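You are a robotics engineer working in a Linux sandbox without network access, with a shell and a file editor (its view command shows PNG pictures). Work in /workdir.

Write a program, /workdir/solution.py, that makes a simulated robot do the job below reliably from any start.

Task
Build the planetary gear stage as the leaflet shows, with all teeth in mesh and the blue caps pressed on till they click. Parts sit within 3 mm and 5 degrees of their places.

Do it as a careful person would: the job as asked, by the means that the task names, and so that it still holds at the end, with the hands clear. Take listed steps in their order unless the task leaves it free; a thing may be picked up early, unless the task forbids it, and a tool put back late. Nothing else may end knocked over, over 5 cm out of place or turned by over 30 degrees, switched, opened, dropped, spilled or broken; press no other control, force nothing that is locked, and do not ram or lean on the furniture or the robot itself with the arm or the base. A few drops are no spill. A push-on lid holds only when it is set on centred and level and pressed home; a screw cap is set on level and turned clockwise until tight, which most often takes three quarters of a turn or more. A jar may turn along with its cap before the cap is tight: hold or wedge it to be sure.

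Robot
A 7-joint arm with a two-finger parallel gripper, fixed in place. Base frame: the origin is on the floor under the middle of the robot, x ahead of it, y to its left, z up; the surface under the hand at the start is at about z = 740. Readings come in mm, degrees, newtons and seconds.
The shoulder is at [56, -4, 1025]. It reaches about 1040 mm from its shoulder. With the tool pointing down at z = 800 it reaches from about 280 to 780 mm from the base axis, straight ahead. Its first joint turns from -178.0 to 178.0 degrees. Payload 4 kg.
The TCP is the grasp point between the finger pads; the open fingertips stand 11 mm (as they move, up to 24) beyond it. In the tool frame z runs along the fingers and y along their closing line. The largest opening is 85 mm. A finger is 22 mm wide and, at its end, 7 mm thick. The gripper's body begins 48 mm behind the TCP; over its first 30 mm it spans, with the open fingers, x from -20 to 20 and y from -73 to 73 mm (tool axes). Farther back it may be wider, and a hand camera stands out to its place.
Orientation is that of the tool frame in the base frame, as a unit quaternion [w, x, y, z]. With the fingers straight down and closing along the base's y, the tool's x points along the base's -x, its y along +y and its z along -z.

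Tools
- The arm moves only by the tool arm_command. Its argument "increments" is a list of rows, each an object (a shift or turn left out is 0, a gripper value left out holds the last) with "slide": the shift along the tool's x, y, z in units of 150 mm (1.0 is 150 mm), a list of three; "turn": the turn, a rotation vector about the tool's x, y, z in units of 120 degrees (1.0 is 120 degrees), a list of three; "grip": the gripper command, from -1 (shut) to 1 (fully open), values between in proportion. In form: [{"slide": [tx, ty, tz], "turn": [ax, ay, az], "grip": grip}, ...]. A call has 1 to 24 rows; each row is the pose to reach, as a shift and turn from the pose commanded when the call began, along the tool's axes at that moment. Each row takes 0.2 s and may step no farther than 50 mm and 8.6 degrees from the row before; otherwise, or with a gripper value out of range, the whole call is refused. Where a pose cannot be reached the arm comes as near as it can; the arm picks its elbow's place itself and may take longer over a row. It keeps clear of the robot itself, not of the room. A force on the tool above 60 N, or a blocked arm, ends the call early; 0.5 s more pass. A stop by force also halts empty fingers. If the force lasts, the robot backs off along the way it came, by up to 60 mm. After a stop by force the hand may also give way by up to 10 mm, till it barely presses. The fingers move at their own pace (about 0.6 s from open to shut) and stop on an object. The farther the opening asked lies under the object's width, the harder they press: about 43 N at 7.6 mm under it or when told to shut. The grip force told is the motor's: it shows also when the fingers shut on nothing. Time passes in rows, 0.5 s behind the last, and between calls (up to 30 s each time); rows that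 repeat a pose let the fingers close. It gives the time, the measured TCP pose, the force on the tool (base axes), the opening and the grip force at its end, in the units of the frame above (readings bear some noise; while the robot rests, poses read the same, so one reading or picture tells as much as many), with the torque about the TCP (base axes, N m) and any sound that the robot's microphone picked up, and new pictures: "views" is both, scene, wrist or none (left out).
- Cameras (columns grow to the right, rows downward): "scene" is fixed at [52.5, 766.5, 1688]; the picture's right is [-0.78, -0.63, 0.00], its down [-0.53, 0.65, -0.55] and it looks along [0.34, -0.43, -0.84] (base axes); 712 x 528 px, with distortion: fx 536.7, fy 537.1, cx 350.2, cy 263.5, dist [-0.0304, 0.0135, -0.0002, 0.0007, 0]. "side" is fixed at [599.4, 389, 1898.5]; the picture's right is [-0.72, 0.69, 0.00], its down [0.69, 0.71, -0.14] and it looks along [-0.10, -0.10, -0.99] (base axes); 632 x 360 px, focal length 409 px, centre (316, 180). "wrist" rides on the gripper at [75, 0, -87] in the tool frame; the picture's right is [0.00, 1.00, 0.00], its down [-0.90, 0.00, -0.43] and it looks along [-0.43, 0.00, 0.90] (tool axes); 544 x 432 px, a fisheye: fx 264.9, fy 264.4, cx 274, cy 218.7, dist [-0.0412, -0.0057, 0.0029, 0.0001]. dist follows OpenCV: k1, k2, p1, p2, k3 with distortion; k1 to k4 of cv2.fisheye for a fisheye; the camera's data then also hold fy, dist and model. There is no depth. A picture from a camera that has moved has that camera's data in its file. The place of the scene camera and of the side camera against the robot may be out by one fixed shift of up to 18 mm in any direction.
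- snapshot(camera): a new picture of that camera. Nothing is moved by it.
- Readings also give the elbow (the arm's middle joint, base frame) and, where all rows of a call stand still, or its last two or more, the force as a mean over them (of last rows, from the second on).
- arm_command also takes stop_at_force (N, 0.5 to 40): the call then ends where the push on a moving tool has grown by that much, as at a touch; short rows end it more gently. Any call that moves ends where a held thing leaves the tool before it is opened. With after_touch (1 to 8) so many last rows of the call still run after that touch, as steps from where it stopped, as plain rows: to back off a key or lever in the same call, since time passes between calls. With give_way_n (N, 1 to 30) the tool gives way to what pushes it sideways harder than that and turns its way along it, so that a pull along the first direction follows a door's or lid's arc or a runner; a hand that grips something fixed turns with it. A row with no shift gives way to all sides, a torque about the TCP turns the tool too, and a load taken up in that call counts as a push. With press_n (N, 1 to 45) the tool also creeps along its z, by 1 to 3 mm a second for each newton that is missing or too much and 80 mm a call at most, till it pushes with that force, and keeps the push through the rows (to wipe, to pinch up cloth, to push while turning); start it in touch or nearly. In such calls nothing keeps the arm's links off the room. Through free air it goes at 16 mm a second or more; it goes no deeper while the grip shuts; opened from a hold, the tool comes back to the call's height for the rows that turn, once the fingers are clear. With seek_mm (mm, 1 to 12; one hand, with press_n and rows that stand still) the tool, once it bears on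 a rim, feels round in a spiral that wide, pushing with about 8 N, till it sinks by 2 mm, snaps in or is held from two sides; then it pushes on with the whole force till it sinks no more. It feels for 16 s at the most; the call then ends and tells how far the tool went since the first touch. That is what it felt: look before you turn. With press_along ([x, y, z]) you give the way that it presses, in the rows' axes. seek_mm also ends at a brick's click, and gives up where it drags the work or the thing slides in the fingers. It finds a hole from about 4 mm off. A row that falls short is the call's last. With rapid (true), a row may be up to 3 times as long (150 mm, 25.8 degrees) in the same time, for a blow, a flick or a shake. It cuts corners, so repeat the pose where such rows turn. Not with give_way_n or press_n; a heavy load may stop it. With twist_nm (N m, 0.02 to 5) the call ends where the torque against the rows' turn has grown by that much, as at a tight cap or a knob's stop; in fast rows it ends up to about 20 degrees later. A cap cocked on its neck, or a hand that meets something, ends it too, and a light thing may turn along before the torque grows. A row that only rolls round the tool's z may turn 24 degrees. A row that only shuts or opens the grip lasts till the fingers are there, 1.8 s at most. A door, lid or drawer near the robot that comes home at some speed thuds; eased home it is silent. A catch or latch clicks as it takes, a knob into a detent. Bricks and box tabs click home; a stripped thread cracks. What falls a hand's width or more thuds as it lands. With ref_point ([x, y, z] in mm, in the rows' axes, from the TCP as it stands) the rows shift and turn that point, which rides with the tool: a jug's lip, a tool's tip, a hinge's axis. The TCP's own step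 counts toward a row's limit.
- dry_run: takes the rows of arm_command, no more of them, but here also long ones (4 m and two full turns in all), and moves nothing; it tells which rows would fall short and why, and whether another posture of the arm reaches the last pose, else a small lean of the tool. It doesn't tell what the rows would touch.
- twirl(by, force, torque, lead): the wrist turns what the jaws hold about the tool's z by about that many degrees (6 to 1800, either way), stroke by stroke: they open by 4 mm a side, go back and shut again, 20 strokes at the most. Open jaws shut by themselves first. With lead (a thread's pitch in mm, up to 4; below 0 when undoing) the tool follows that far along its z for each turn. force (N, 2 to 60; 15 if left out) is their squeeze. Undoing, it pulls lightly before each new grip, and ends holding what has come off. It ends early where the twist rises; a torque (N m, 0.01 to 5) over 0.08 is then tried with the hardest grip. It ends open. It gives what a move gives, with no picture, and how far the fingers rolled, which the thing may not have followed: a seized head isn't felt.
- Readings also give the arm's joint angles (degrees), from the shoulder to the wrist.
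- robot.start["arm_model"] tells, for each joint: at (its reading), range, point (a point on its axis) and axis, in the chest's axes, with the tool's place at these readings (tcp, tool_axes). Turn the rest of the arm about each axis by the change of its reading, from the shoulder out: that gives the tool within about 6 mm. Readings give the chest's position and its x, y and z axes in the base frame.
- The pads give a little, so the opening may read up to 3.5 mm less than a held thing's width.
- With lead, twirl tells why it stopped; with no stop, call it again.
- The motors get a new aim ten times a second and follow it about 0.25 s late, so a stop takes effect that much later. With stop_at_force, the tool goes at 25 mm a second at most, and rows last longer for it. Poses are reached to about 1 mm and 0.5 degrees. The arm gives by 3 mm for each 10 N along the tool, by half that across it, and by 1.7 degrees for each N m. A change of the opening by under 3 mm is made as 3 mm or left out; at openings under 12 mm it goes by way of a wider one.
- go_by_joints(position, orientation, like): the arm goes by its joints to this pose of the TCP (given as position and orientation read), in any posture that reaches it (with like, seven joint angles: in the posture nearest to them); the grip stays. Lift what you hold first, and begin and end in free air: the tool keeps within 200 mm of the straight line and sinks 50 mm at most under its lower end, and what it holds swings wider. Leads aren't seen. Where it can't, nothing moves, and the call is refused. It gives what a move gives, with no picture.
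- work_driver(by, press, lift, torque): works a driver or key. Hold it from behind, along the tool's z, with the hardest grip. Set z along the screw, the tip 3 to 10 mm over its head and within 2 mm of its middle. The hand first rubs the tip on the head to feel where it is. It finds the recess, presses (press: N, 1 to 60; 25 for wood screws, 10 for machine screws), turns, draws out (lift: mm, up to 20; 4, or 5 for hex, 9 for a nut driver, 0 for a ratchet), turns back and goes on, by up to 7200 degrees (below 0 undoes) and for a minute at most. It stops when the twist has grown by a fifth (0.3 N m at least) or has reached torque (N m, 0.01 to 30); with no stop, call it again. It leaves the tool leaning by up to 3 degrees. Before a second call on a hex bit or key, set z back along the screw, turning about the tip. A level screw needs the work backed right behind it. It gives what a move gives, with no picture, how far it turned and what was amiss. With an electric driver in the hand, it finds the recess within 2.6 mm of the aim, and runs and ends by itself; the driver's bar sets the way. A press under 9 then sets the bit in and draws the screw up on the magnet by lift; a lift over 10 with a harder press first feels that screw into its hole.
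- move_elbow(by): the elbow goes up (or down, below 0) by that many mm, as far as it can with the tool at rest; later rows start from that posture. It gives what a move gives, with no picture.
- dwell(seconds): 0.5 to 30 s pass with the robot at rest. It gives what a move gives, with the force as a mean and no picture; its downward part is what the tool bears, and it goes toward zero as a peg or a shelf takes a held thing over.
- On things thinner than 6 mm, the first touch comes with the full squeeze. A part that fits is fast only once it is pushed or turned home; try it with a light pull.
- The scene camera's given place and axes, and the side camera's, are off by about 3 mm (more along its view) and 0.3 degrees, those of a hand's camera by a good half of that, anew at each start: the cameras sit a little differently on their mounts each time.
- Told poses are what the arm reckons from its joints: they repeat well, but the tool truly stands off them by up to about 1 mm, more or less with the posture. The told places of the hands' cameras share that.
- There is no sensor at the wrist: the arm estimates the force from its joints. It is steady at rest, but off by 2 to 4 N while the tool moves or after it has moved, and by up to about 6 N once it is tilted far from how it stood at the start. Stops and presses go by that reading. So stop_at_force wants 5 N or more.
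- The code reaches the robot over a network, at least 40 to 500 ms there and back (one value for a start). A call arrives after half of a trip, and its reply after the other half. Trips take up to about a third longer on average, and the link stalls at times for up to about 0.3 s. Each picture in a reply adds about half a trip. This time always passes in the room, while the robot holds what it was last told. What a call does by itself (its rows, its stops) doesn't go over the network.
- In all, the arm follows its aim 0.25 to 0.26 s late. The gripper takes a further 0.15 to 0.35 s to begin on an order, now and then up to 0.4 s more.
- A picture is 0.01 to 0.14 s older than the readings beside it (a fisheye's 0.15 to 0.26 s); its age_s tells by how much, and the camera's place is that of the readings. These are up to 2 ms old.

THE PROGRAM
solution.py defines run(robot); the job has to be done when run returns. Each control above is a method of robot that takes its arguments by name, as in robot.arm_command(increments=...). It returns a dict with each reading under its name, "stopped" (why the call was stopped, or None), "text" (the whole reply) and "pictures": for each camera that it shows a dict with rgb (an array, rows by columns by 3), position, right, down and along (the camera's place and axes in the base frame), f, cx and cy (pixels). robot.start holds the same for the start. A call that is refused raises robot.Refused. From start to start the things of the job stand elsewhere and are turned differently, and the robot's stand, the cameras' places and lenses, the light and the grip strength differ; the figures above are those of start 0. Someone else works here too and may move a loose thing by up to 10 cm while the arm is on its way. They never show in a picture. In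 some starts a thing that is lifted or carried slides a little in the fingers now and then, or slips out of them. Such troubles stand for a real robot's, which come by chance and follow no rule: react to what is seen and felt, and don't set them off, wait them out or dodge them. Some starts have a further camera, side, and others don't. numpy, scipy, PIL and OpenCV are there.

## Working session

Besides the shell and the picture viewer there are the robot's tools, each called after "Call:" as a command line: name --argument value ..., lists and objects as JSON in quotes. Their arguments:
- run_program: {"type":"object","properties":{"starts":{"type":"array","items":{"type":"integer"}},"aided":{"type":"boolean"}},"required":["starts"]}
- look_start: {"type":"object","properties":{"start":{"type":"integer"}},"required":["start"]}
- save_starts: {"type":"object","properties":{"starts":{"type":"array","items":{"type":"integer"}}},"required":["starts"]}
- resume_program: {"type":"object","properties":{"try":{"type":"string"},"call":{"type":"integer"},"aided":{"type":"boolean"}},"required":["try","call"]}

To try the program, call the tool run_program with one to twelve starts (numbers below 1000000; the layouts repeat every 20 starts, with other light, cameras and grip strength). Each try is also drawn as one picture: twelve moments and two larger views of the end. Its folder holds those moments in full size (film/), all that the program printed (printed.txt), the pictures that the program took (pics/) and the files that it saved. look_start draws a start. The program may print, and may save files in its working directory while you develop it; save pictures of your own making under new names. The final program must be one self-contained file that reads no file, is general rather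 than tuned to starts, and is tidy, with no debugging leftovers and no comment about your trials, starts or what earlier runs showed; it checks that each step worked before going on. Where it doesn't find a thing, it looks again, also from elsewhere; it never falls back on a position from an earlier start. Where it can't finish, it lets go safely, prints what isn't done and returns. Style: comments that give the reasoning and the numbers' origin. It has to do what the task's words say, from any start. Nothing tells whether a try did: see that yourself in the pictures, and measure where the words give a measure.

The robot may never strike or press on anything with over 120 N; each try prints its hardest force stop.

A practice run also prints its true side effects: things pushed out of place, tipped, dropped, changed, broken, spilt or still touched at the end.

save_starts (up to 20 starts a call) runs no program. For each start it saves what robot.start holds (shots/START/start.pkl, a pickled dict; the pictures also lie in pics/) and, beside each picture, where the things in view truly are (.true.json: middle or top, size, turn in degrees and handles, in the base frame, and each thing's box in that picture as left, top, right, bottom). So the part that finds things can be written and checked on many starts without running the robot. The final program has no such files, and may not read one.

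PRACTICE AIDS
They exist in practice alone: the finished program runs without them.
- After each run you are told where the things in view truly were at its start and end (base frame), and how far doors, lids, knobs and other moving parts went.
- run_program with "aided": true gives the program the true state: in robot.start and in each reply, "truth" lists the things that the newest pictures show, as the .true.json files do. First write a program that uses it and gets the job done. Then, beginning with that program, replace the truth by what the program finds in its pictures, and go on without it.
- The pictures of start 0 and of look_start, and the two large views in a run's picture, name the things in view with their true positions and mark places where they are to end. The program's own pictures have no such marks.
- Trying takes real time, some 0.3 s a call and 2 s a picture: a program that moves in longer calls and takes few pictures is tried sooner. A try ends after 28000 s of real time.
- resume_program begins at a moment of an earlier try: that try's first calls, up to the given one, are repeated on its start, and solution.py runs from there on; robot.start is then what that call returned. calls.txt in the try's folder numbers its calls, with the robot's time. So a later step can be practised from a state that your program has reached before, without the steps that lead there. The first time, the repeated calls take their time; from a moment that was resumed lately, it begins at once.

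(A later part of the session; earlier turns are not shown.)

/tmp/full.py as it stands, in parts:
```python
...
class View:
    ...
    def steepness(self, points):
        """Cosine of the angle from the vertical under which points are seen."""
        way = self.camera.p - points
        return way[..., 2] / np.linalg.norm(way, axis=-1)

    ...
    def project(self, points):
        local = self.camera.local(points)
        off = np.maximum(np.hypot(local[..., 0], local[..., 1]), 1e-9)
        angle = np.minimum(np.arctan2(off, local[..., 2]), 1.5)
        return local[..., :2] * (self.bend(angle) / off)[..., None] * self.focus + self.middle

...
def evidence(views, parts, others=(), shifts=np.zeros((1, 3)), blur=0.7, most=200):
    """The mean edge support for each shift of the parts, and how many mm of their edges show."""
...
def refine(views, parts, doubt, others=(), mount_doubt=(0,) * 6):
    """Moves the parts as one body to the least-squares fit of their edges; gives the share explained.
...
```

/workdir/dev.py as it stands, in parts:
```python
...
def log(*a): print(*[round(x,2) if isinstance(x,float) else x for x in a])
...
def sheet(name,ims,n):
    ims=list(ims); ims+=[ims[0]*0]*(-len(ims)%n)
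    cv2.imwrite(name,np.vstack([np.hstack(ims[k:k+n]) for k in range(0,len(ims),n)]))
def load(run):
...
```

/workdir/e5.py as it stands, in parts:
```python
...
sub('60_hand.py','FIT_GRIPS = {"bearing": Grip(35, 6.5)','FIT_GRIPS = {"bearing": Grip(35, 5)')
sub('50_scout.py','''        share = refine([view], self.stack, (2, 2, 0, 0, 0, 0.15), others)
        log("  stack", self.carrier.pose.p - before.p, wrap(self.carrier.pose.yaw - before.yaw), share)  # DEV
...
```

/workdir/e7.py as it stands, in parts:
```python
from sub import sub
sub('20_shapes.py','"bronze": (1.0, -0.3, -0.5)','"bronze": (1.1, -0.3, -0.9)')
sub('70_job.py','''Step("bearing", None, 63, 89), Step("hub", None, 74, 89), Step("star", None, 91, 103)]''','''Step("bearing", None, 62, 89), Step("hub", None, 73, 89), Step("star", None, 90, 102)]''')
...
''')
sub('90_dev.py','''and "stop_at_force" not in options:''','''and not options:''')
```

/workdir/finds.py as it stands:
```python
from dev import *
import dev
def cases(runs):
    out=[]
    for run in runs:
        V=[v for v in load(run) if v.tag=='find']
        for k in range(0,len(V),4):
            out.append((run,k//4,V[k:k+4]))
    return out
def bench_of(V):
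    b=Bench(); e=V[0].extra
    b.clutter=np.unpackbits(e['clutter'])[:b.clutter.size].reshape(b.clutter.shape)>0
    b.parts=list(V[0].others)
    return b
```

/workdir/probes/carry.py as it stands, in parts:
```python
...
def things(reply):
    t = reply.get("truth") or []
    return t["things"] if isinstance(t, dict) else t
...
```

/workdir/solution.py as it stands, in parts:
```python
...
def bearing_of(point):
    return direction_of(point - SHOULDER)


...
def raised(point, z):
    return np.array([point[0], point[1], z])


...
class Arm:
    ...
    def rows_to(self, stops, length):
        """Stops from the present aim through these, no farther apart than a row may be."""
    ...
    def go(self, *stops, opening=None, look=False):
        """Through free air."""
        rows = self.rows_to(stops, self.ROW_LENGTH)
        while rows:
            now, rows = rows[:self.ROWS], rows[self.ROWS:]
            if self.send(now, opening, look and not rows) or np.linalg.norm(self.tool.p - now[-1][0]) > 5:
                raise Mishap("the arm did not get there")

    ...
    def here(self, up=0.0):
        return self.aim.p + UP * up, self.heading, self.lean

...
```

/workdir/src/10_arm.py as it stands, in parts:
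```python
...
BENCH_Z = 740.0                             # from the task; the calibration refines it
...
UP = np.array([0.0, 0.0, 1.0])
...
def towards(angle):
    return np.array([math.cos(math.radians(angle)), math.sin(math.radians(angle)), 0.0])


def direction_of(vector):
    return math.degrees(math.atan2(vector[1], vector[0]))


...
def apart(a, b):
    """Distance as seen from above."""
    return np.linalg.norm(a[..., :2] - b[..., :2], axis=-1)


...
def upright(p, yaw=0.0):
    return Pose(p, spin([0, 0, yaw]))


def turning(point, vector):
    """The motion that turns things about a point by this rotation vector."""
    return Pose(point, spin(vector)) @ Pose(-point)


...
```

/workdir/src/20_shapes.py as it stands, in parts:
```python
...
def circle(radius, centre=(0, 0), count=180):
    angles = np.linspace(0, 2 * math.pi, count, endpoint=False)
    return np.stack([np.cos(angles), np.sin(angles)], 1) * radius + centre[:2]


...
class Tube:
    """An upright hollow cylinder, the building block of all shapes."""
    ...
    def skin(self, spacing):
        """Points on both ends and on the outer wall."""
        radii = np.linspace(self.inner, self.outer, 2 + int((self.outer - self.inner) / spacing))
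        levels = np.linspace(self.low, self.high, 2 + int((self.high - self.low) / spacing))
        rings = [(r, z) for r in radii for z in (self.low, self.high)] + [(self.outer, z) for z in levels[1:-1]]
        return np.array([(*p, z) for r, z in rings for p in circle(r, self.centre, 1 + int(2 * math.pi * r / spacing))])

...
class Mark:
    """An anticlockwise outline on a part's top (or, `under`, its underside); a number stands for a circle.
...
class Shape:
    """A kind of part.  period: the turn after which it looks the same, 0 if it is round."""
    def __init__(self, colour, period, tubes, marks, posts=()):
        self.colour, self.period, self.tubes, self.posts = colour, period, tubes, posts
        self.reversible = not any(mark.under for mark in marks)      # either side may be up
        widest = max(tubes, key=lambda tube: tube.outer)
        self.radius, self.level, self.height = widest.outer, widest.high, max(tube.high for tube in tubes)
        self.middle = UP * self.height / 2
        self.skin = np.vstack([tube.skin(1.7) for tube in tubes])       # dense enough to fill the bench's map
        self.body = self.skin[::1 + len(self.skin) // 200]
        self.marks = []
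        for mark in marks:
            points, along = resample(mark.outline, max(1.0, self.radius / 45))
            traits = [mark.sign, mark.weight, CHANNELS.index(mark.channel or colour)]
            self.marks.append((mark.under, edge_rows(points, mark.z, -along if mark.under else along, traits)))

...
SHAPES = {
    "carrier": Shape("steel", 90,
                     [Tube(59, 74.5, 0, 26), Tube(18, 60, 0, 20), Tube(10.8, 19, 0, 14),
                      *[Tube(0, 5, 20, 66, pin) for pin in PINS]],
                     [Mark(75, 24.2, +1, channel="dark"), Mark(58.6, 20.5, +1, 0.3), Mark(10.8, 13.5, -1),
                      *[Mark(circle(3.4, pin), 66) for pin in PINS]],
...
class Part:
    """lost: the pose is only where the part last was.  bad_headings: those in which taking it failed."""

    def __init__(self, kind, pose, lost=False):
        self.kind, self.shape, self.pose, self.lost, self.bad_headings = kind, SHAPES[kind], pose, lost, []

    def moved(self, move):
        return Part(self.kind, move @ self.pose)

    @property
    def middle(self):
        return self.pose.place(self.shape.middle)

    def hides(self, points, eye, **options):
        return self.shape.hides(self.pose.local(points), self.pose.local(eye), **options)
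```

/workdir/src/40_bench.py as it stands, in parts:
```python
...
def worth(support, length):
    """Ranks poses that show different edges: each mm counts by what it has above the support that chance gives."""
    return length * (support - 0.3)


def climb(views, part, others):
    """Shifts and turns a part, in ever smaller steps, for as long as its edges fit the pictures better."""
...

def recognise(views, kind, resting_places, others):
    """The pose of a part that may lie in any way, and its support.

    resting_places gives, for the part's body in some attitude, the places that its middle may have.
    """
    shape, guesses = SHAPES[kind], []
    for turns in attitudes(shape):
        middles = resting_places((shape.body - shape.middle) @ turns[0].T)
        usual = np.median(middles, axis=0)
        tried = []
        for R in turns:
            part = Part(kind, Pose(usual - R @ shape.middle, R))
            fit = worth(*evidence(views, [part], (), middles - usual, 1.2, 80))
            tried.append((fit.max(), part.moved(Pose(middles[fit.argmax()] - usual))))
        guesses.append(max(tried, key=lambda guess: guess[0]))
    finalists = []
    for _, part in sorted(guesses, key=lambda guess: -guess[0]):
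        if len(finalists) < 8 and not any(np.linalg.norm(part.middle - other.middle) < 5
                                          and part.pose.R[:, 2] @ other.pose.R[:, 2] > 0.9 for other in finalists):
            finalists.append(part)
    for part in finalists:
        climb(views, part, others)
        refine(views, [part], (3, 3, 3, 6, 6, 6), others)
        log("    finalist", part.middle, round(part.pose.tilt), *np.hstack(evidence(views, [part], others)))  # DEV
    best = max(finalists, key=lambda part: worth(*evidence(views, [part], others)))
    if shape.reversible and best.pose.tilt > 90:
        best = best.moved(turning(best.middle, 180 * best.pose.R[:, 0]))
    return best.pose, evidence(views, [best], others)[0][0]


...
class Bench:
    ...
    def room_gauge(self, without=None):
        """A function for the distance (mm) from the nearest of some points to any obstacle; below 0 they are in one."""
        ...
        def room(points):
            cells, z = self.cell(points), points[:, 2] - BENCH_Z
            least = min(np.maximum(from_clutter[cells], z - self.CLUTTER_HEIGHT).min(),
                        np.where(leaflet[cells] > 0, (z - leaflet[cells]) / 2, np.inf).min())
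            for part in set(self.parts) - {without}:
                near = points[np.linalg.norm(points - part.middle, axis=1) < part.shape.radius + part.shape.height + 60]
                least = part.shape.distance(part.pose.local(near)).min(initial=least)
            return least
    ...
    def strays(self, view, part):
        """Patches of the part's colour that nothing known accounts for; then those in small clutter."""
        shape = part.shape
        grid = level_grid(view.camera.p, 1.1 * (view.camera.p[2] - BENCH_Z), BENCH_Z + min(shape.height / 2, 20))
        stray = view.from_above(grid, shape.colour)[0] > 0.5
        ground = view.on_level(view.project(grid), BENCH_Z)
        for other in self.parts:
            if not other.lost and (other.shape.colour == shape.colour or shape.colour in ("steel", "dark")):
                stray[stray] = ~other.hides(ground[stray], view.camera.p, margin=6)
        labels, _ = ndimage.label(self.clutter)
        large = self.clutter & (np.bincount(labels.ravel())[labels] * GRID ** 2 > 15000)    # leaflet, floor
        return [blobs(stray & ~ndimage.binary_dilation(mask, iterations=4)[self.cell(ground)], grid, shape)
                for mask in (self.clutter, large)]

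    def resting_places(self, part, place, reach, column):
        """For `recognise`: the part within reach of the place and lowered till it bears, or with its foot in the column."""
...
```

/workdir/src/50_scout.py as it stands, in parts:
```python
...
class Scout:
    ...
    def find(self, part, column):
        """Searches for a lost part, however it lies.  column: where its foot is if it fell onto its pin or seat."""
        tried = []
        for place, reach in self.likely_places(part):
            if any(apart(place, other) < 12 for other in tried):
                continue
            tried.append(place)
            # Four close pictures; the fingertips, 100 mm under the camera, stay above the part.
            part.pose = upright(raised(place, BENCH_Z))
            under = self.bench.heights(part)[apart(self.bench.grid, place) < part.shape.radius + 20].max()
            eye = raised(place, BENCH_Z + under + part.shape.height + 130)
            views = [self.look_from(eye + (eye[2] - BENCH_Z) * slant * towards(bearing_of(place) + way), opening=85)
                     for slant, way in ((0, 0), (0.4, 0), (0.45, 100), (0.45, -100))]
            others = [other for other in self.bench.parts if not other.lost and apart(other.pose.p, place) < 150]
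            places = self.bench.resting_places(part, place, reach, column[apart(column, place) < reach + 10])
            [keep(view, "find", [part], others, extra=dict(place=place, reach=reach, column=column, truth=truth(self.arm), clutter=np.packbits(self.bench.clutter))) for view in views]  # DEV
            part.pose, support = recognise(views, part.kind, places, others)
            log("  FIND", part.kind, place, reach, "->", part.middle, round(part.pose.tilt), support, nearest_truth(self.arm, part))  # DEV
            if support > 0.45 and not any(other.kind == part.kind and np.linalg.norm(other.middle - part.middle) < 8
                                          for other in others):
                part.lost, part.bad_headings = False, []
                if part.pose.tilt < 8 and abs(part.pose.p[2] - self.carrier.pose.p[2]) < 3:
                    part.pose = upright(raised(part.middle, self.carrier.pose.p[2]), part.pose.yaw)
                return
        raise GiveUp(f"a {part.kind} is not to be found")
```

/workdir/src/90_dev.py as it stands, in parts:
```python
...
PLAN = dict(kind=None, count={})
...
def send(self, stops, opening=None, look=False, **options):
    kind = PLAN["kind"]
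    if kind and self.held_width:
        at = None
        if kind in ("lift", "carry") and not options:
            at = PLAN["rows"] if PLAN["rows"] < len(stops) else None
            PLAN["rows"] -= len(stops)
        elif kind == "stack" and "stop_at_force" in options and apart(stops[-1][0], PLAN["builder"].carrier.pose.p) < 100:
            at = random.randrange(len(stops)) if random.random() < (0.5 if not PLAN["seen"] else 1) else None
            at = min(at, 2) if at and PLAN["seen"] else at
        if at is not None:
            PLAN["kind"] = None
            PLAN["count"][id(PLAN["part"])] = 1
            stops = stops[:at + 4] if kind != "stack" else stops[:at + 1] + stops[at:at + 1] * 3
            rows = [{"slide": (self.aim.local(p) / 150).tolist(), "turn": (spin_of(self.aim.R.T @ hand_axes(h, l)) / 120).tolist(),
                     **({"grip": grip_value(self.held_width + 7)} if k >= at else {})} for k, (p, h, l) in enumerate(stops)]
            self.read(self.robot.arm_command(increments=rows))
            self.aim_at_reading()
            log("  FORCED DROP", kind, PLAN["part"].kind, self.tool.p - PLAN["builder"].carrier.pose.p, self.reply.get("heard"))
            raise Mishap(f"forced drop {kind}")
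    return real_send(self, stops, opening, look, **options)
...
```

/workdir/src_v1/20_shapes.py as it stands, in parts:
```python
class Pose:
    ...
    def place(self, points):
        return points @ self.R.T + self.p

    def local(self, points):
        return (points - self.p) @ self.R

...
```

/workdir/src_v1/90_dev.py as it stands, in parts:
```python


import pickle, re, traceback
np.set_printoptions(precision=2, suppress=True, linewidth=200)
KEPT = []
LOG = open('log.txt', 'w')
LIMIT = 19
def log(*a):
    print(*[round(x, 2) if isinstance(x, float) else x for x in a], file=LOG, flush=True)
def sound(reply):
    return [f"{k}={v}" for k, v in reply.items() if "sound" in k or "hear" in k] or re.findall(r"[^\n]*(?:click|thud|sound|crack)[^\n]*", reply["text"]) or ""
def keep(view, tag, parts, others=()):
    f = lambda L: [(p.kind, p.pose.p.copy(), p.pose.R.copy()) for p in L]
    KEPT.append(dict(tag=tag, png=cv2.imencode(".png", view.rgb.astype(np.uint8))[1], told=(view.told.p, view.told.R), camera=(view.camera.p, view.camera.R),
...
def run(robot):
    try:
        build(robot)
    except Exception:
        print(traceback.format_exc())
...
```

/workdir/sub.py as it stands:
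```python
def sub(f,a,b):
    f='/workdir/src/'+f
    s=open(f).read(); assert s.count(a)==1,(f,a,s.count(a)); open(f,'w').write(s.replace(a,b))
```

View /workdir/v/insp.png

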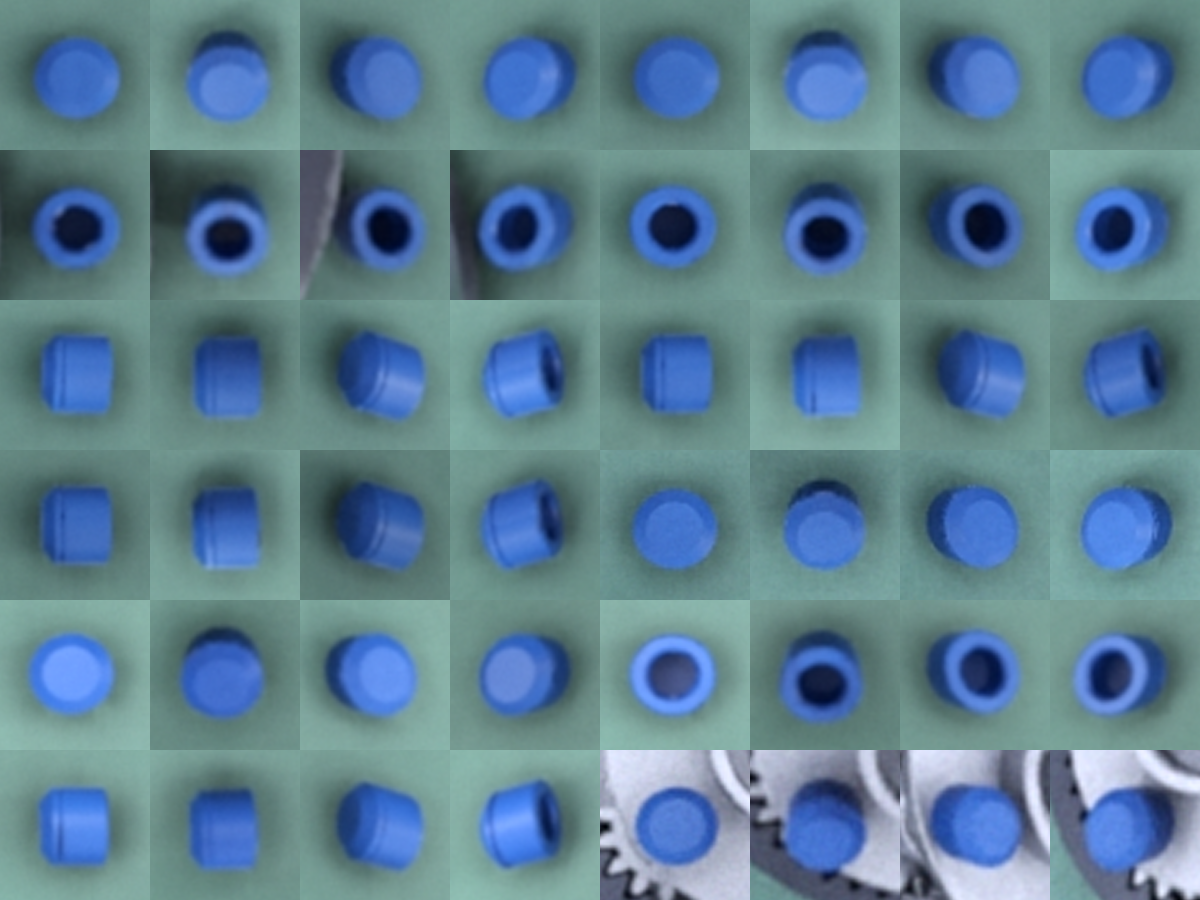

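```bash
cd /workdir; export OMP_NUM_THREADS=1 OPENBLAS_NUM_THREADS=1; cat > e8.py <<'E'
from sub import sub
sub('20_shapes.py','''        self.marks = []
        for mark in marks:
''','''        # It rests on a flat top at those tilts at which its centre of mass is lower than on either side.
        centre = np.average([(tube.low + tube.high) / 2 for tube in tubes],
                            weights=[(tube.outer ** 2 - tube.inner ** 2) * (tube.high - tube.low) for tube in tubes])
        tilts = np.radians(np.arange(181))[:, None]
        lift = (np.sin(tilts) * apart(self.skin, UP) + np.cos(tilts) * (centre - self.skin[:, 2])).max(1)
        self.rests = np.flatnonzero(lift == ndimage.minimum_filter1d(lift, 5))
        self.marks = []
        for mark in marks:
''')
sub('20_shapes.py','''    def hides(self, points, eye, **options):
        return self.shape.hides(self.pose''','''    @property
    def body(self):
        return self.pose.place(self.shape.body)

    def distance(self, points):
        return self.shape.distance(self.pose.local(points))

    def settle(self):
        """Tips the part into the nearest attitude in which it can rest on the bare bench."""
        change = min(self.shape.rests - self.pose.tilt, key=abs)
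        self.pose = turning(self.middle, change * towards(direction_of(self.pose.R[:, 2]) + 90)) @ self.pose
        self.pose.p[2] += BENCH_Z - self.body[:, 2].min()

    def hides(self, points, eye, **options):
        return self.shape.hides(self.pose''')
sub('40_bench.py','''def recognise(views, kind, resting_places, others):
    """The pose of a part that may lie in any way, and its support.

    resting_places gives, for the part's body in some attitude, the places that its middle may have.
    """''','''def recognise(views, kind, resting_places, room_at, others):
    """The pose of a part that may lie in any way, and its support.

    resting_places gives, for the part's body in some attitude, the places that its middle may have;
    room_at tells how far points are from anything that it could lean on.
    """''')
sub('40_bench.py','''    for part in finalists:
        climb(views, part, others)
        refine(views, [part], (3, 3, 3, 6, 6, 6), others)
        log("    finalist", part.middle, round(part.pose.tilt), *np.hstack(evidence(views, [part], others)))  # DEV
    best = max(finalists, key=lambda part: worth(*evidence(views, [part], others)))
''','''    merit = {}
    for part in finalists:
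        climb(views, part, others)
        refine(views, [part], (3, 3, 3, 6, 6, 6), others)
        # A small part looks much alike in many attitudes, but it needs a prop to lean, and cannot cut through things.
        if room_at(part.body) > 3:
            part.settle()
            refine(views, [part], (3, 3, 1, 0, 0, 6), others)
        cut = max([0] + [-other.distance(part.body).min() - 1.5 for other in others if part.pose.tilt > 12])
        merit[part] = worth(*evidence(views, [part], others)) * math.exp(-cut / 10)
        log("    finalist", part.middle, round(part.pose.tilt), *np.hstack(evidence(views, [part], others)), cut, merit[part])  # DEV
    best = max(merit, key=merit.get)
''')
sub('40_bench.py','part.shape.distance(part.pose.local(near)).min(initial=least)','part.distance(near).min(initial=least)')
sub('50_scout.py','recognise(views, part.kind, places, others)','recognise(views, part.kind, places, self.bench.room_gauge(part), others)')
E
python e8.py; cat > r5.py <<'E'
from finds import *
import dev,sys
print({k:s.rests for k,s in SHAPES.items()})
L=[]
dev.log=lambda *a: L.append(a)
for run,k,V in cases(sys.argv[2:]):
    part=V[0].parts[0]
    if sys.argv[1]!='all' and part.kind not in sys.argv[1]: continue
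    b=bench_of(V); e=V[0].extra; col=e['column']; L.clear(); t=time.time()
    pose,s=recognise(V,part.kind,b.resting_places(part,e['place'],e['reach'],col[apart(col,e['place'])<e['reach']+10]),b.room_gauge(part),V[0].others)
    g=Part(part.kind,pose)
    tr=min((u for u in e['truth'] if u[0]==part.kind),key=lambda u:np.linalg.norm(u[1]-g.middle),default=None)
    alt=sorted([(round(a[-1]),a[2]) for a in L],reverse=True)
    print(run,k,part.kind,g.middle,round(pose.tilt),round(s,2),'| true',(g.middle-tr[1],tr[2]) if tr else '','|',[alt[0]]+[a for a in alt if abs(a[1]-alt[0][1])>15][:2],f'{time.time()-t:.0f}s',flush=True)
E
python r5.py cap 019_start1 019_start2 019_start4 021_start10 021_start16 021_start8 2>&1 | head -22
```

```text
{'carrier': array([  0,  90, 131, 180]), 'bearing': array([  0,  90, 180]), 'sun': array([  0, 101, 180]), 'bush': array([  0,  97, 180]), 'planet': array([  0,  90, 132, 180]), 'ring': array([  0,  90, 180]), 'plate': array([  0,  90, 180]), 'cap': array([  0,  90, 180]), 'hub': array([  0,  90, 180]), 'star': array([  0,  90, 180])}
Traceback (most recent call last):
  File "/workdir/r5.py", line 13, in <module>
    alt=sorted([(round(a[-1]),a[2]) for a in L],reverse=True)
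                 ~~~~~^^^^^^^
TypeError: type numpy.ndarray doesn't define __round__ method
```

```bash
cd /workdir; export OMP_NUM_THREADS=1 OPENBLAS_NUM_THREADS=1; cat > r4.py <<'E'
from finds import *
ims=[]
for run,pl in (('021_start17',(686,253)),('021_start16',(605,553))):
    V=load(run)
    w=[v for v in V if v.tag=='find' and apart(v.extra['place'],np.array(pl))<10][0]
    i=V.index(w); wide=[v for v in V[:i] if v.tag=='wide'][-1]
    for v in (wide,w):
        im=np.ascontiguousarray(v.rgb[...,::-1].astype(np.uint8)); u=v.project(np.array([*pl,745.]))
        cv2.circle(im,tuple(int(x) for x in u),14,(0,0,255),1)
        b=bench_of([w]); c=b.grid[b.clutter]; c=c[v.steepness(c)>0.4]
        for q in v.project(c)[::3]: cv2.circle(im,tuple(int(x) for x in q),0,(255,0,255),1)
        ims.append(im)
sheet('v/insp.png',ims,2)
E
python r4.py
```

```text
(no output)
```

View /workdir/v/insp.png

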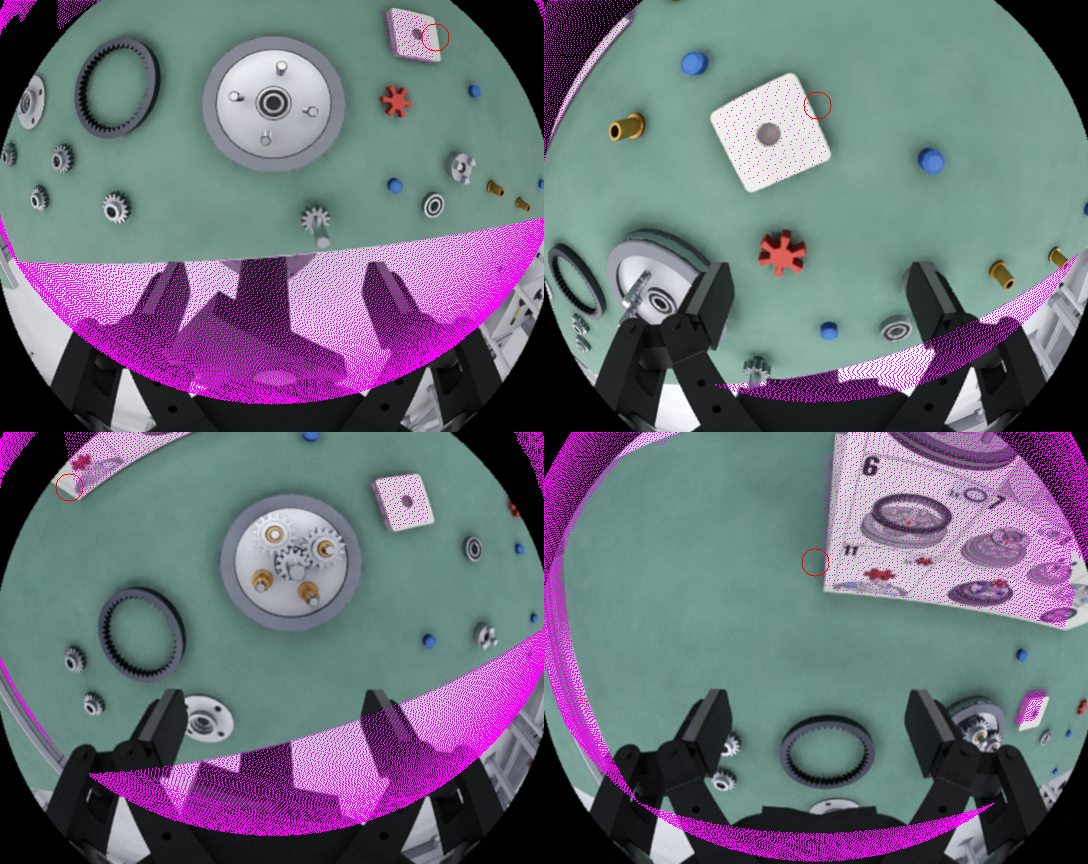

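```bash
cd /workdir; export OMP_NUM_THREADS=1 OPENBLAS_NUM_THREADS=1; python - <<'E'
from sub import sub
sub('40_bench.py','merit[part] = worth(*evidence(views, [part], others)) * math','merit[part] = worth(*evidence(views, [part], others))[0] * math')
sub('40_bench.py','binary_dilation(mask, iterations=4)','binary_dilation(mask, iterations=7)')
E
python r5.py cap 019_start1 019_start2 019_start4 021_start10 021_start16 021_start8 2>&1 | head -18
```

```text
{'carrier': array([  0,  90, 131, 180]), 'bearing': array([  0,  90, 180]), 'sun': array([  0, 101, 180]), 'bush': array([  0,  97, 180]), 'planet': array([  0,  90, 132, 180]), 'ring': array([  0,  90, 180]), 'plate': array([  0,  90, 180]), 'cap': array([  0,  90, 180]), 'hub': array([  0,  90, 180]), 'star': array([  0,  90, 180])}
019_start1 8 cap [590.42 174.51 746.98] 0 0.76 | true  | [(143, 0), (96, 90), (91, 90)] 9s
019_start1 9 cap [614.53 164.   747.03] 0 0.78 | true  | [(147, 0), (86, 90), (86, 90)] 8s
019_start1 10 cap [556.16 288.23 746.88] 180 0.86 | true  | [(199, 180), (109, 90), (72, 90)] 18s
019_start1 11 cap [541.81 199.06 746.83] 180 0.89 | true  | [(211, 180), (91, 90), (67, 90)] 9s
019_start1 12 cap [543.24 198.03 748.43] 90 0.65 | true  | [(119, 90), (102, 0), (101, 0)] 10s
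019_start1 13 cap [568.33 183.17 748.3 ] 90 0.67 | true  | [(127, 90), (101, 0), (101, 0)] 8s
019_start1 14 cap [595.54 168.04 748.84] 90 0.65 | true  | [(121, 90), (98, 0), (97, 0)] 9s
019_start2 4 cap [445.89 249.07 746.79] 0 0.78 | true  | [(148, 0), (107, 90), (84, 90)] 10s
019_start4 2 cap [731.21  12.76 746.76] 0 0.84 | true  | [(166, 0), (89, 90), (84, 90)] 9s
019_start4 3 cap [653.93  68.83 746.96] 180 0.86 | true  | [(200, 180), (66, 90), (64, 90)] 8s
019_start4 4 cap [655.48  76.56 749.1 ] 90 0.65 | true  | [(119, 90), (99, 0)] 7s
021_start10 8 cap [337.54 469.87 805.54] 1 0.77 | true  | [(149, 1), (87, 50), (82, 78)] 15s
021_start16 7 cap [625.57 199.1  806.04] 3 0.75 | true  | [(144, 3), (93, 77), (84, 53)] 13s
021_start16 8 cap [617.84 247.94 804.28] 2 0.77 | true  | [(149, 2), (108, 73), (89, 70)] 15s
021_start16 9 cap [568.78 239.79 805.98] 0 0.78 | true  | [(153, 0), (105, 72), (89, 45)] 16s
021_start8 5 cap [456.08 351.4  805.27] 4 0.69 | true  | [(123, 4), (101, 70), (89, 58)] 15s
021_start8 6 cap [456.09 351.56 805.46] 5 0.68 | true  | [(121, 5), (101, 71), (99, 73)] 15s
```

```bash
cd /workdir; export OMP_NUM_THREADS=1 OPENBLAS_NUM_THREADS=1; cat > r6.py <<'E'
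from finds import *
import dev
dev.log=lambda *a: None
C=[c for c in cases(['019_start1','019_start4']) if c[2][0].parts[0].kind=='cap']
sel=[C[i] for i in (0,2,4,6,7,9)]
poses=[]
for run,k,V in sel:
    part=V[0].parts[0]; b=bench_of(V); e=V[0].extra
    poses.append(recognise(V,'cap',b.resting_places(part,e['place'],8,np.zeros((0,3))),b.room_gauge(part),V[0].others)[0])
pickle.dump([(p.p,p.R) for p in poses],open('/tmp/capposes.pkl','wb'))
def test(name,tubes,marks):
    SHAPES['cap']=Shape('blue',0,tubes,marks); out=[]
    for (run,k,V),pose in zip(sel,poses):
        g=Part('cap',pose); refine(V,[g],(3,3,1,0,0,6)); s,l=evidence(V,[g])
        h=Part('cap',upright(g.middle-UP*7)) if abs(pose.tilt-90)<5 else None
        if h: refine(V,[h],(3,3,1,0,0,6))
        out.append(f"{pose.tilt:.0f}:{s[0]:.2f}/{worth(s,l)[0]:.0f}"+(f"(up {worth(*evidence(V,[h]))[0]:.0f})" if h else ''))
    print(name,*out,flush=True)
M=lambda: [Mark(6, 14, +1, 0.5, "steel"), Mark(5, 0, -1, under=True)]
test('now',[Tube(5, 9.1, 0.8, 11.3), Tube(0, 6, 9.5, 14)],M())
for r,lo,hi,rt,ht in [(9.1,0.3,11.3,6,14),(8.8,0.3,11.3,6,14),(8.8,0.3,11.8,6,14),(8.8,0.3,11.3,7,13.6),(8.8,0.3,11,6.5,13.3),(8.6,0.3,11.3,6.5,13.6),(8.8,0.8,11.3,6.5,13.6),(8.8,0,12,6.5,14)]:
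    test((r,lo,hi,rt,ht),[Tube(5, r, lo, hi), Tube(0, rt, 9.5, ht)],M())
E
python r6.py
```

```text
now 0:0.76/143 180:0.86/199 90:0.65/119(up 105) 90:0.65/120(up 101) 0:0.84/166 90:0.65/119(up 102)
(9.1, 0.3, 11.3, 6, 14) 0:0.76/142 180:0.86/199 90:0.69/132(up 102) 90:0.69/132(up 97) 0:0.84/165 90:0.68/129(up 100)
(8.8, 0.3, 11.3, 6, 14) 0:0.76/139 180:0.86/195 90:0.69/130(up 111) 90:0.69/131(up 106) 0:0.84/162 90:0.69/130(up 108)
(8.8, 0.3, 11.8, 6, 14) 0:0.76/138 180:0.86/194 90:0.70/137(up 107) 90:0.71/137(up 102) 0:0.84/162 90:0.71/138(up 104)
(8.8, 0.3, 11.3, 7, 13.6) 0:0.77/161 180:0.84/201 90:0.71/138(up 131) 90:0.71/139(up 128) 0:0.84/183 90:0.71/139(up 130)
(8.8, 0.3, 11, 6.5, 13.3) 0:0.76/147 180:0.86/195 90:0.67/127(up 121) 90:0.69/131(up 119) 0:0.83/170 90:0.69/132(up 119)
(8.6, 0.3, 11.3, 6.5, 13.6) 0:0.76/147 180:0.85/194 90:0.69/131(up 125) 90:0.70/134(up 123) 0:0.83/170 90:0.70/134(up 124)
(8.8, 0.8, 11.3, 6.5, 13.6) 0:0.76/147 180:0.86/194 90:0.64/116(up 122) 90:0.66/121(up 119) 0:0.84/171 90:0.67/126(up 120)
(8.8, 0, 12, 6.5, 14) 0:0.77/148 180:0.86/198 90:0.72/146(up 116) 90:0.71/144(up 110) 0:0.84/171 90:0.72/147(up 114)
```

```bash
cd /workdir; python - <<'E'
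from sub import sub
sub('20_shapes.py','Tube(5, 9.1, 0.8, 11.3)','Tube(5, 9.1, 0.1, 11.9)')
sub('90_dev.py','''        elif kind == "stack" and''','''        elif kind == "tip" and not options:
            PLAN["rows"] -= len(stops)
            if PLAN["rows"] < 0:
                PLAN["kind"] = None
                self.go(*stops[:max(1, PLAN["rows"] + len(stops))])
                p = raised(self.aim.p, self.aim.p[2] + 25)
                h = bearing_of(p) + random.choice((-90, 90)) + random.uniform(-20, 20)
                self.go((p, self.heading, self.lean))
                stops = self.rows_to([(p, h, 0), (p, h, 55)], 40)
                self.go(*stops)
                stops, at = [self.here()] * 3, 0
        elif kind == "stack" and''')
E
sed -i 's/^DROPS = .*/DROPS = dict(tip=0.45)/' src/90_dev.py; cat src/*.py > solution.py; python -c "import solution"; rm -f log.txt
```

```text
(no output)
```

Call:
run_program --starts '[0,3,18]' --aided true

```text
start 0: the program ran to its end; ended at 1667 s after 521 calls; force stops 0; side effects: none; picture: runs/022_start0/film.png
truly, at the start (base frame, mm): planet carrier middle [510.0, 282.0, 773.0], turned -91.0 degrees; sealed bearing middle [395.0, 72.0, 745.0], turned -26.0 degrees; sealed bearing middle [319.0, -100.0, 745.0], turned 21.0 degrees; sun gear middle [631.0, 360.0, 778.0], turned -118.0 degrees; bronze planet bush middle [531.0, -163.0, 755.0], turned 169.0 degrees; planet gear middle [429.0, 651.0, 752.0], turned -130.0 degrees; bronze planet bush middle [444.0, -76.0, 755.0], turned 174.0 degrees; planet gear middle [393.0, 491.0, 752.0], turned 35.0 degrees; bronze planet bush middle [400.0, 221.0, 755.0], turned 124.0 degrees; planet gear middle [674.0, 586.0, 752.0],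 turned 125.0 degrees; bronze planet bush middle [385.0, 270.0, 755.0], turned 151.0 degrees; planet gear middle [444.0, 789.0, 752.0], turned -64.0 degrees; ring gear middle [537.0, 481.0, 748.0], turned -73.0 degrees; carrier plate middle [355.0, 367.0, 749.0], turned -18.0 degrees; coupling hub middle [632.0, 164.0, 754.0], turned -168.0 degrees; red coupling star middle [332.0, 18.0, 746.0], turned -100.0 degrees
truly, at the end (base frame, mm): planet carrier middle [510.0, 282.0, 773.0], turned -91.0 degrees; sealed bearing middle [510.0, 282.0, 759.0], turned 4.0 degrees; sealed bearing middle [510.0, 282.0, 807.0], turned -171.0 degrees; sun gear middle [510.0, 282.0, 792.0], turned -112.0 degrees; bronze planet bush middle [509.0, 247.0, 775.0], turned -168.0 degrees; planet gear middle [475.0, 283.0, 778.0], turned 81.0 degrees; bronze planet bush middle [475.0, 283.0, 775.0], turned 7.0 degrees; planet gear middle [545.0, 281.0, 778.0], turned -9.0 degrees; bronze planet bush middle [545.0, 282.0, 775.0], turned 94.0 degrees; planet gear middle [511.0, 317.0, 778.0], turned 170.0 degrees; bronze planet bush middle [511.0, 317.0, 775.0], turned -80.0 degrees; planet gear middle [509.0, 248.0, 778.0], turned 150.0 degrees; ring gear middle [511.0, 282.0, 774.0], turned -78.0 degrees; carrier plate middle [510.0, 282.0, 800.0], turned 89.0 degrees; coupling hub middle [510.0, 283.0, 827.0], turned -20.0 degrees; red coupling star middle [511.0, 283.0, 837.0], turned -79.0 degrees
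  forced drop tip
  the bush is not where it was
  forced drop tip
  forced drop tip
  forced drop tip
  forced drop tip
  forced drop tip
  forced drop tip
The gear stage is built.

start 3: the program ran to its end; ended at 1752 s after 547 calls; force stops 0; side effects: none; picture: runs/022_start3/film.png
truly, at the start (base frame, mm): planet carrier middle [437.0, 329.0, 773.0], turned -49.0 degrees; sealed bearing middle [662.0, 324.0, 745.0], turned -104.0 degrees; sealed bearing middle [289.0, 478.0, 745.0], turned 157.0 degrees; sun gear middle [662.0, 237.0, 778.0], turned 57.0 degrees; bronze planet bush middle [497.0, 187.0, 755.0], turned -63.0 degrees; planet gear middle [49.0, 601.0, 752.0], turned 117.0 degrees; bronze planet bush middle [663.0, -8.0, 755.0], turned 94.0 degrees; planet gear middle [272.0, 286.0, 752.0], turned -66.0 degrees; bronze planet bush middle [834.0, 274.0, 755.0], turned 51.0 degrees; planet gear middle [410.0, 507.0, 752.0], turned -81.0 degrees; bronze planet bush middle [312.0, 212.0, 755.0], turned 0.0 degrees; planet gear middle [144.0, 742.0, 752.0], turned 180.0 degrees; ring gear middle [183.0, 554.0, 748.0], turned -36.0 degrees; carrier plate middle [212.0, 367.0, 749.0], turned 37.0 degrees; coupling hub middle [550.0, 389.0, 754.0], turned -31.0 degrees; red coupling star middle [745.0, -67.0, 746.0], turned -129.0 degrees
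truly, at the end (base frame, mm): planet carrier middle [437.0, 329.0, 773.0], turned -49.0 degrees; sealed bearing middle [662.0, 324.0, 745.0], turned -104.0 degrees; sealed bearing middle [437.0, 329.0, 759.0], turned 178.0 degrees; sun gear middle [437.0, 329.0, 792.0], turned 118.0 degrees; planet gear middle [410.0, 306.0, 778.0], turned -85.0 degrees; bronze planet bush middle [460.0, 302.0, 775.0], turned 48.0 degrees; planet gear middle [463.0, 352.0, 778.0], turned -87.0 degrees; bronze planet bush middle [410.0, 306.0, 775.0], turned -57.0 degrees; planet gear middle [414.0, 356.0, 778.0], turned 5.0 degrees; bronze planet bush middle [414.0, 355.0, 775.0], turned 133.0 degrees; planet gear middle [459.0, 302.0, 778.0], turned 48.0 degrees; ring gear middle [437.0, 329.0, 774.0], turned -121.0 degrees; carrier plate middle [437.0, 329.0, 800.0], turned -140.0 degrees; coupling hub middle [550.0, 389.0, 754.0], turned -31.0 degrees; red coupling star middle [745.0, -67.0, 746.0], turned -129.0 degrees; blue pin cap middle [541.0, -23.0, 747.0], turned -165.0 degrees
  the part slipped
  the part slipped
  the part slipped
  forced drop tip
  forced drop tip
  the part slipped
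  forced drop tip
  the part slipped
  the fingers did not get the cap
  the fingers did not get the cap
  the fingers did not get the cap
  the fingers did not get the cap
  the fingers did not get the cap
  the fingers did not get the cap
  the fingers did not get the cap
  the fingers did not get the cap
  the fingers did not get the cap
  the fingers did not get the cap
  the fingers did not get the cap
  the fingers did not get the cap
  the fingers did not get the cap
Stopped because too many attempts. Not fitted: cap, cap, cap, cap, bearing, hub, star.

start 18: the program ran to its end; ended at 418 s after 77 calls; force stops 0; side effects: none; picture: runs/022_start18/film.png
truly, at the start (base frame, mm): planet carrier middle [610.0, 115.0, 773.0], turned -92.0 degrees; sealed bearing middle [531.0, -11.0, 745.0], turned -85.0 degrees; sealed bearing middle [452.0, 39.0, 745.0], turned 120.0 degrees; sun gear middle [750.0, -146.0, 778.0], turned -96.0 degrees; bronze planet bush middle [505.0, -63.0, 755.0], turned -71.0 degrees; planet gear middle [495.0, 579.0, 752.0], turned -72.0 degrees; bronze planet bush middle [605.0, -236.0, 755.0], turned -133.0 degrees; planet gear middle [456.0, 275.0, 752.0], turned 29.0 degrees; bronze planet bush middle [432.0, 139.0, 755.0], turned -59.0 degrees; planet gear middle [492.0, 147.0, 752.0], turned 94.0 degrees; bronze planet bush middle [752.0, -87.0, 755.0], turned -15.0 degrees; planet gear middle [688.0, 480.0, 752.0], turned -109.0 degrees; ring gear middle [640.0, 303.0, 748.0], turned 128.0 degrees; carrier plate middle [453.0, 390.0, 749.0], turned 9.0 degrees; coupling hub middle [739.0, 31.0, 754.0], turned 106.0 degrees; red coupling star middle [656.0, -176.0, 746.0], turned 36.0 degrees
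truly, at the end (base frame, mm): planet carrier middle [610.0, 115.0, 773.0], turned -92.0 degrees; sealed bearing middle [610.0, 115.0, 760.0], turned -40.0 degrees; sealed bearing middle [452.0, 39.0, 745.0], turned 120.0 degrees; sun gear middle [747.0, -217.0, 754.0], turned 118.0 degrees; bronze planet bush middle [505.0, -63.0, 755.0], turned -71.0 degrees; planet gear middle [495.0, 579.0, 752.0], turned -72.0 degrees; bronze planet bush middle [605.0, -236.0, 755.0], turned -133.0 degrees; planet gear middle [456.0, 275.0, 752.0], turned 29.0 degrees; bronze planet bush middle [432.0, 139.0, 755.0], turned -59.0 degrees; planet gear middle [492.0, 147.0, 752.0], turned 94.0 degrees; bronze planet bush middle [752.0, -87.0, 755.0], turned -15.0 degrees; planet gear middle [688.0, 480.0, 752.0], turned -109.0 degrees; ring gear middle [640.0, 303.0, 748.0], turned 128.0 degrees; carrier plate middle [453.0, 390.0, 749.0], turned 9.0 degrees; coupling hub middle [739.0, 31.0, 754.0], turned 106.0 degrees; red coupling star middle [656.0, -176.0, 746.0], turned 36.0 degrees
  the part slipped
Stopped because a sun is not to be found. Not fitted: sun, bush, bush, bush, bush, planet, planet, planet, planet, ring, plate, cap, cap, cap, cap, bearing, hub, star.
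```

```bash
cd /workdir; for s in 0 3 18; do echo "## $s"; grep -E "FORCED|FIND|MISHAP [^f]|SET DOWN.*False|PRESS CAP|tilt [1-9]+[0-9]* room" runs/022_start$s/log.txt | cut -c1-200 | sed -E 's/ +/ /g; s/stopped in row ([0-9]+): the held thing left the tool; the commanded pose is now the measured one/@\1/' | head -44; done; grep -A22 "== sun" runs/022_start18/log.txt | cut -c1-150
```

```text
## 0
 FORCED DROP tip bush [-87.54 46.42 113.15] None
 FIND bush [414.53 324.68 755.25] 17.31 -> [415.15 323.93 749.64] 97 0.75 TRUE off [ 0.15 -0.07 -0.36] tilt 97
 grasp bush range 477 tilt 97 room 14.5 turn -78 lean 0 (16, 17)
 SET DOWN bush [660. 1.62 775.06] turn -90 lean 7 False
 FIND bush [657.2 1.65 755.25] 17.22 -> [656.8 0.76 748.56] 97 0.78 TRUE off [-0.2 -0.24 -0.44] tilt 97
 grasp bush range 598 tilt 97 room 58.3 turn 84 lean 60 (16, 17)
 MISHAP the bush is not where it was None 370.0
 FIND bush [714.37 18.6 755.25] 16.77 -> [715.7 20.33 754.88] 0 0.96 TRUE off [-0.3 0.33 -0.12] tilt 0
 FORCED DROP tip bush [ -15.05 -221.51 111.55] None
 FIND bush [496.34 91.3 755.25] 16.07 -> [495.72 91.03 754.71] 0 0.95 TRUE off [-0.28 0.03 -0.29] tilt 0
 FORCED DROP tip planet [-80.78 146.06 114.85] None
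 FIND planet [372.33 452. 752. ] 22.58 -> [372.04 451.2 751.65] 0 0.96 TRUE off [ 0.04 0.2 -0.35] tilt 0
 FORCED DROP tip plate [-155.09 84.35 104.55] None
 FIND plate [318.34 400.75 749. ] 30.93 -> [302.09 401.24 748.58] 1 0.82 TRUE off [ 0.09 0.24 -0.42] tilt 0
 FORCED DROP tip cap [-110.48 -106.1 101.75] None
 FIND cap [396.96 181.09 747. ] 15.65 -> [397.29 180.66 746.58] 180 0.93 
 grasp cap range 383 tilt 180 room 25.6 turn 32 lean 40 (18, 3.5)
 SET DOWN cap [443.38 116.21 758.88] turn -87 lean -50 False
 FIND cap [436.03 135.05 747. ] 15.27 -> [437.17 135.63 748.58] 90 0.72 
 grasp cap range 401 tilt 90 room 11.3 turn -89 lean 50 (18, 3.5)
 FORCED DROP tip bearing [ -66.58 -222.29 107.85] None
 FIND bearing [428.09 94.82 745.5 ] 20.74 -> [428.51 94.51 745.07] 0 0.99 TRUE off [ 0.51 -0.49 0.07] tilt 0
 FORCED DROP tip hub [ 0.93 0.07 155.25] None
 FIND hub [505.08 413.17 754.5 ] 22.96 -> [504.91 412.43 754.34] 0 0.87 TRUE off [-0.09 0.43 0.34] tilt 0
## 3
 MISHAP the part slipped @4 214.4
 FIND bush [321.23 188.27 755.25] 16.82 -> [321.11 186.59 749.36] 97 0.76 TRUE off [-0.89 -0.41 -0.64] tilt 97
 grasp bush range 326 tilt 97 room 8.7 turn 71 lean 5 (16, 17)
 SET DOWN bush [308.78 479.28 775.51] turn -90 lean -2 False
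 MISHAP the part slipped @10 262.4
 FIND bush [316.13 294.97 755.25] 16.87 -> [317.5 296.52 754.9 ] 180 0.87 TRUE off [-0.5 -0.48 -0.1 ] tilt 180
 grasp bush range 393 tilt 180 room 15.7 turn -38 lean 40 (16, 14)
 SET DOWN bush [287.7 490.25 760.74] turn 87 lean -50 False
 FIND bush [307.49 479.89 755.25] 17.02 -> [308.61 478.89 749.28] 97 0.77 TRUE off [-0.39 -0.11 -0.72] tilt 97
 grasp bush range 540 tilt 97 room 59.6 turn 87 lean 5 (16, 17)
 SET DOWN bush [308.52 479.41 774.61] turn -90 lean -2 False
 MISHAP the part slipped @14 375.7
 FIND bush [306.44 478.17 755.25] 16.82 -> [305.96 479.08 749.67] 97 0.79 TRUE off [-1.04 0.08 0.67] tilt 97
 grasp bush range 542 tilt 97 room 59.4 turn -75 lean 5 (16, 17)
 SET DOWN bush [308.67 479.34 774.7 ] turn -90 lean -2 False
 FIND bush [315.98 487.91 755.25] 16.97 -> [315.83 488.55 748.92] 97 0.72 TRUE off [-0.17 -0.45 -1.08] tilt 97
 grasp bush range 550 tilt 97 room 12.5 turn 86 lean -45 (16, 17)
 FORCED DROP tip bush [-103.73 127.7 113.08] None
 FIND bush [351.66 434.44 755.25] 16.18 -> [351.32 434.56 754.69] 0 0.95 TRUE off [-0.68 0.56 -0.31] tilt 0
 FORCED DROP tip bush [ 211.77 -144.88 112.38] None
 FIND bush [644.11 212.74 755.25] 16.18 -> [644.49 212.61 754.95] 0 0.94 TRUE off [-0.51 0.61 -0.05] tilt 0
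 MISHAP the part slipped @5 680.4
 FIND bush [639.16 214.37 755.25] 16.18 -> [640.69 215.39 754.13] 0 0.95 TRUE off [-0.31 0.39 -0.87] tilt 0
 FORCED DROP tip plate [-148.15 39.8 105.18] None
 FIND plate [321.73 328.07 749. ] 36.5 -> [323.32 328.95 762.16] 18 0.97 TRUE off [-0.68 -0.05 -0.84] tilt 18
 grasp plate range 423 tilt 18 room 30.1 turn -47 lean 15 (44, 8)
 MISHAP the part slipped @9 1191.7
 FIND cap [526.01 279.09 747. ] 12.89 -> [530.15 279.01 748.47] 90 0.82 
 grasp cap range 540 tilt 90 room -6.6 turn -22 lean 50 (18, 3.5)
 MISHAP the fingers did not get the cap None 1233.5
 FIND cap [525.44 280.3 747. ] 13.12 -> [530.22 279.02 748.46] 90 0.82 
 grasp cap range 540 tilt 90 room -6.8 turn -23 lean 50 (18, 3.5)
 MISHAP the fingers did not get the cap None 1274.8
 FIND cap [525.16 281.34 747. ] 12.89 -> [529.99 279.03 748.23] 90 0.82 
 grasp cap range 540 tilt 90 room -6.7 turn -23 lean 50 (18, 3.5)
 MISHAP the fingers did not get the cap None 1318.3
 FIND cap [525.61 279.71 747. ] 13.33 -> [530.36 279.14 748.72] 90 0.83 
 grasp cap range 540 tilt 90 room -6.5 turn -22 lean 55 (18, 3.5)
 MISHAP the fingers did not get the cap None 1359.4
 FIND cap [525.27 279.32 747. ] 13.44 -> [530.18 279.26 748.67] 90 0.82 
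 grasp cap range 540 tilt 90 room -6.7 turn -22 lean 50 (18, 3.5)
 MISHAP the fingers did not get the cap None 1401.9
 FIND cap [525.72 279.12 747. ] 13.12 -> [530.1 279.29 748.48] 90 0.82 
 grasp cap range 540 tilt 90 room -6.6 turn -22 lean 50 (18, 3.5)
## 18
 MISHAP the part slipped @5 161.9
 FIND sun [ 745.56 -210.03 760. ] 22.47 -> [ 745.29 -217.3 752.88] 101 0.42 TRUE off [-1.71 -0.3 -1.12] tilt 102
 FIND sun [ 714.38 -232.22 740. ] 20 -> [ 721.98 -223.76 752.57] 101 0.08 TRUE off [-25.02 -6.76 -1.43] tilt 102
 FIND sun [660.3 -75.37 760. ] 32.87 -> [657.68 -74.36 752.26] 85 0.25 TRUE off [-89.32 142.64 -1.74] tilt 102
 FIND sun [ 865.54 -124.34 760. ] 28.31 -> [ 889.29 -115.72 1003.08] 84 0.18 TRUE off [142.29 101.28 249.08] tilt 102
 FIND sun [660.16 -63.02 760. ] 33.83 -> [658.29 -65.73 750.72] 89 0.24 TRUE off [-88.71 151.27 -3.28] tilt 102
== sun None 136.3
  stack [ 0.32  0.13 -0.  ] -0.04 0.88
  grasp sun range 703 tilt 0 room 38.0 turn 0 lean 0 (15, 52)
  see [ 0.63 -0.82 -0.05] 0.9 0.98 0.98
  grasp sun range 704 tilt 0 room 35.0 turn 0 lean 0 (15, 45)
  see [-0.12  0.29 -0.  ] 0.07 0.99 0.97
  grasp sun range 704 tilt 0 room 34.8 turn 0 lean 0 (15, 45)
  see [-0.01  0.06  0.2 ] 0.09 0.96 0.96
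  in hand [ 0.14  0.06 69.04] 14.5 24.2
  SET DOWN sun [ 584.26 -367.09  809.  ] turn -0 lean -0 True
    call  [130.04 135.09   0.26] [-0.8  1.2 -2.4] row 5: the held thing left the tool;  
  MISHAP the part slipped stopped in row 5: the held thing left the tool; the commanded pose is now the measured one 161.9
    finalist [ 745.29 -217.3   752.88] 101 0.42 811.0 0 95.39
    finalist [ 745.24 -217.43  753.22] 101 0.34 819.0 0 35.85
    finalist [ 745.3  -217.12  752.41] 101 0.38 817.0 0 63.16
    finalist [ 742.74 -226.17  753.86] 101 0.04 1018.0 0 -265.46
    finalist [ 738.43 -223.98  753.99] 101 0.06 1019.0 0 -243.18
    finalist [ 736.62 -196.43  777.78] 0 0.02 773.0 0 -217.88
    finalist [ 753.19 -197.74  753.89] 101 0.05 1031.0 0 -252.77
    finalist [ 749.65 -211.07  754.3 ] 101 0.05 801.0 0 -201.49
  FIND sun [ 745.56 -210.03  760.  ] 22.47 -> [ 745.29 -217.3   752.88] 101 0.42 TRUE off [-1.71 -0.3  -1.12] tilt 102
    finalist [ 721.98 -223.76  752.57] 101 0.08 960.0 0 -210.14
    finalist [ 724.51 -220.37  752.16] 101 0.08 1112.0 0 -246.54
```

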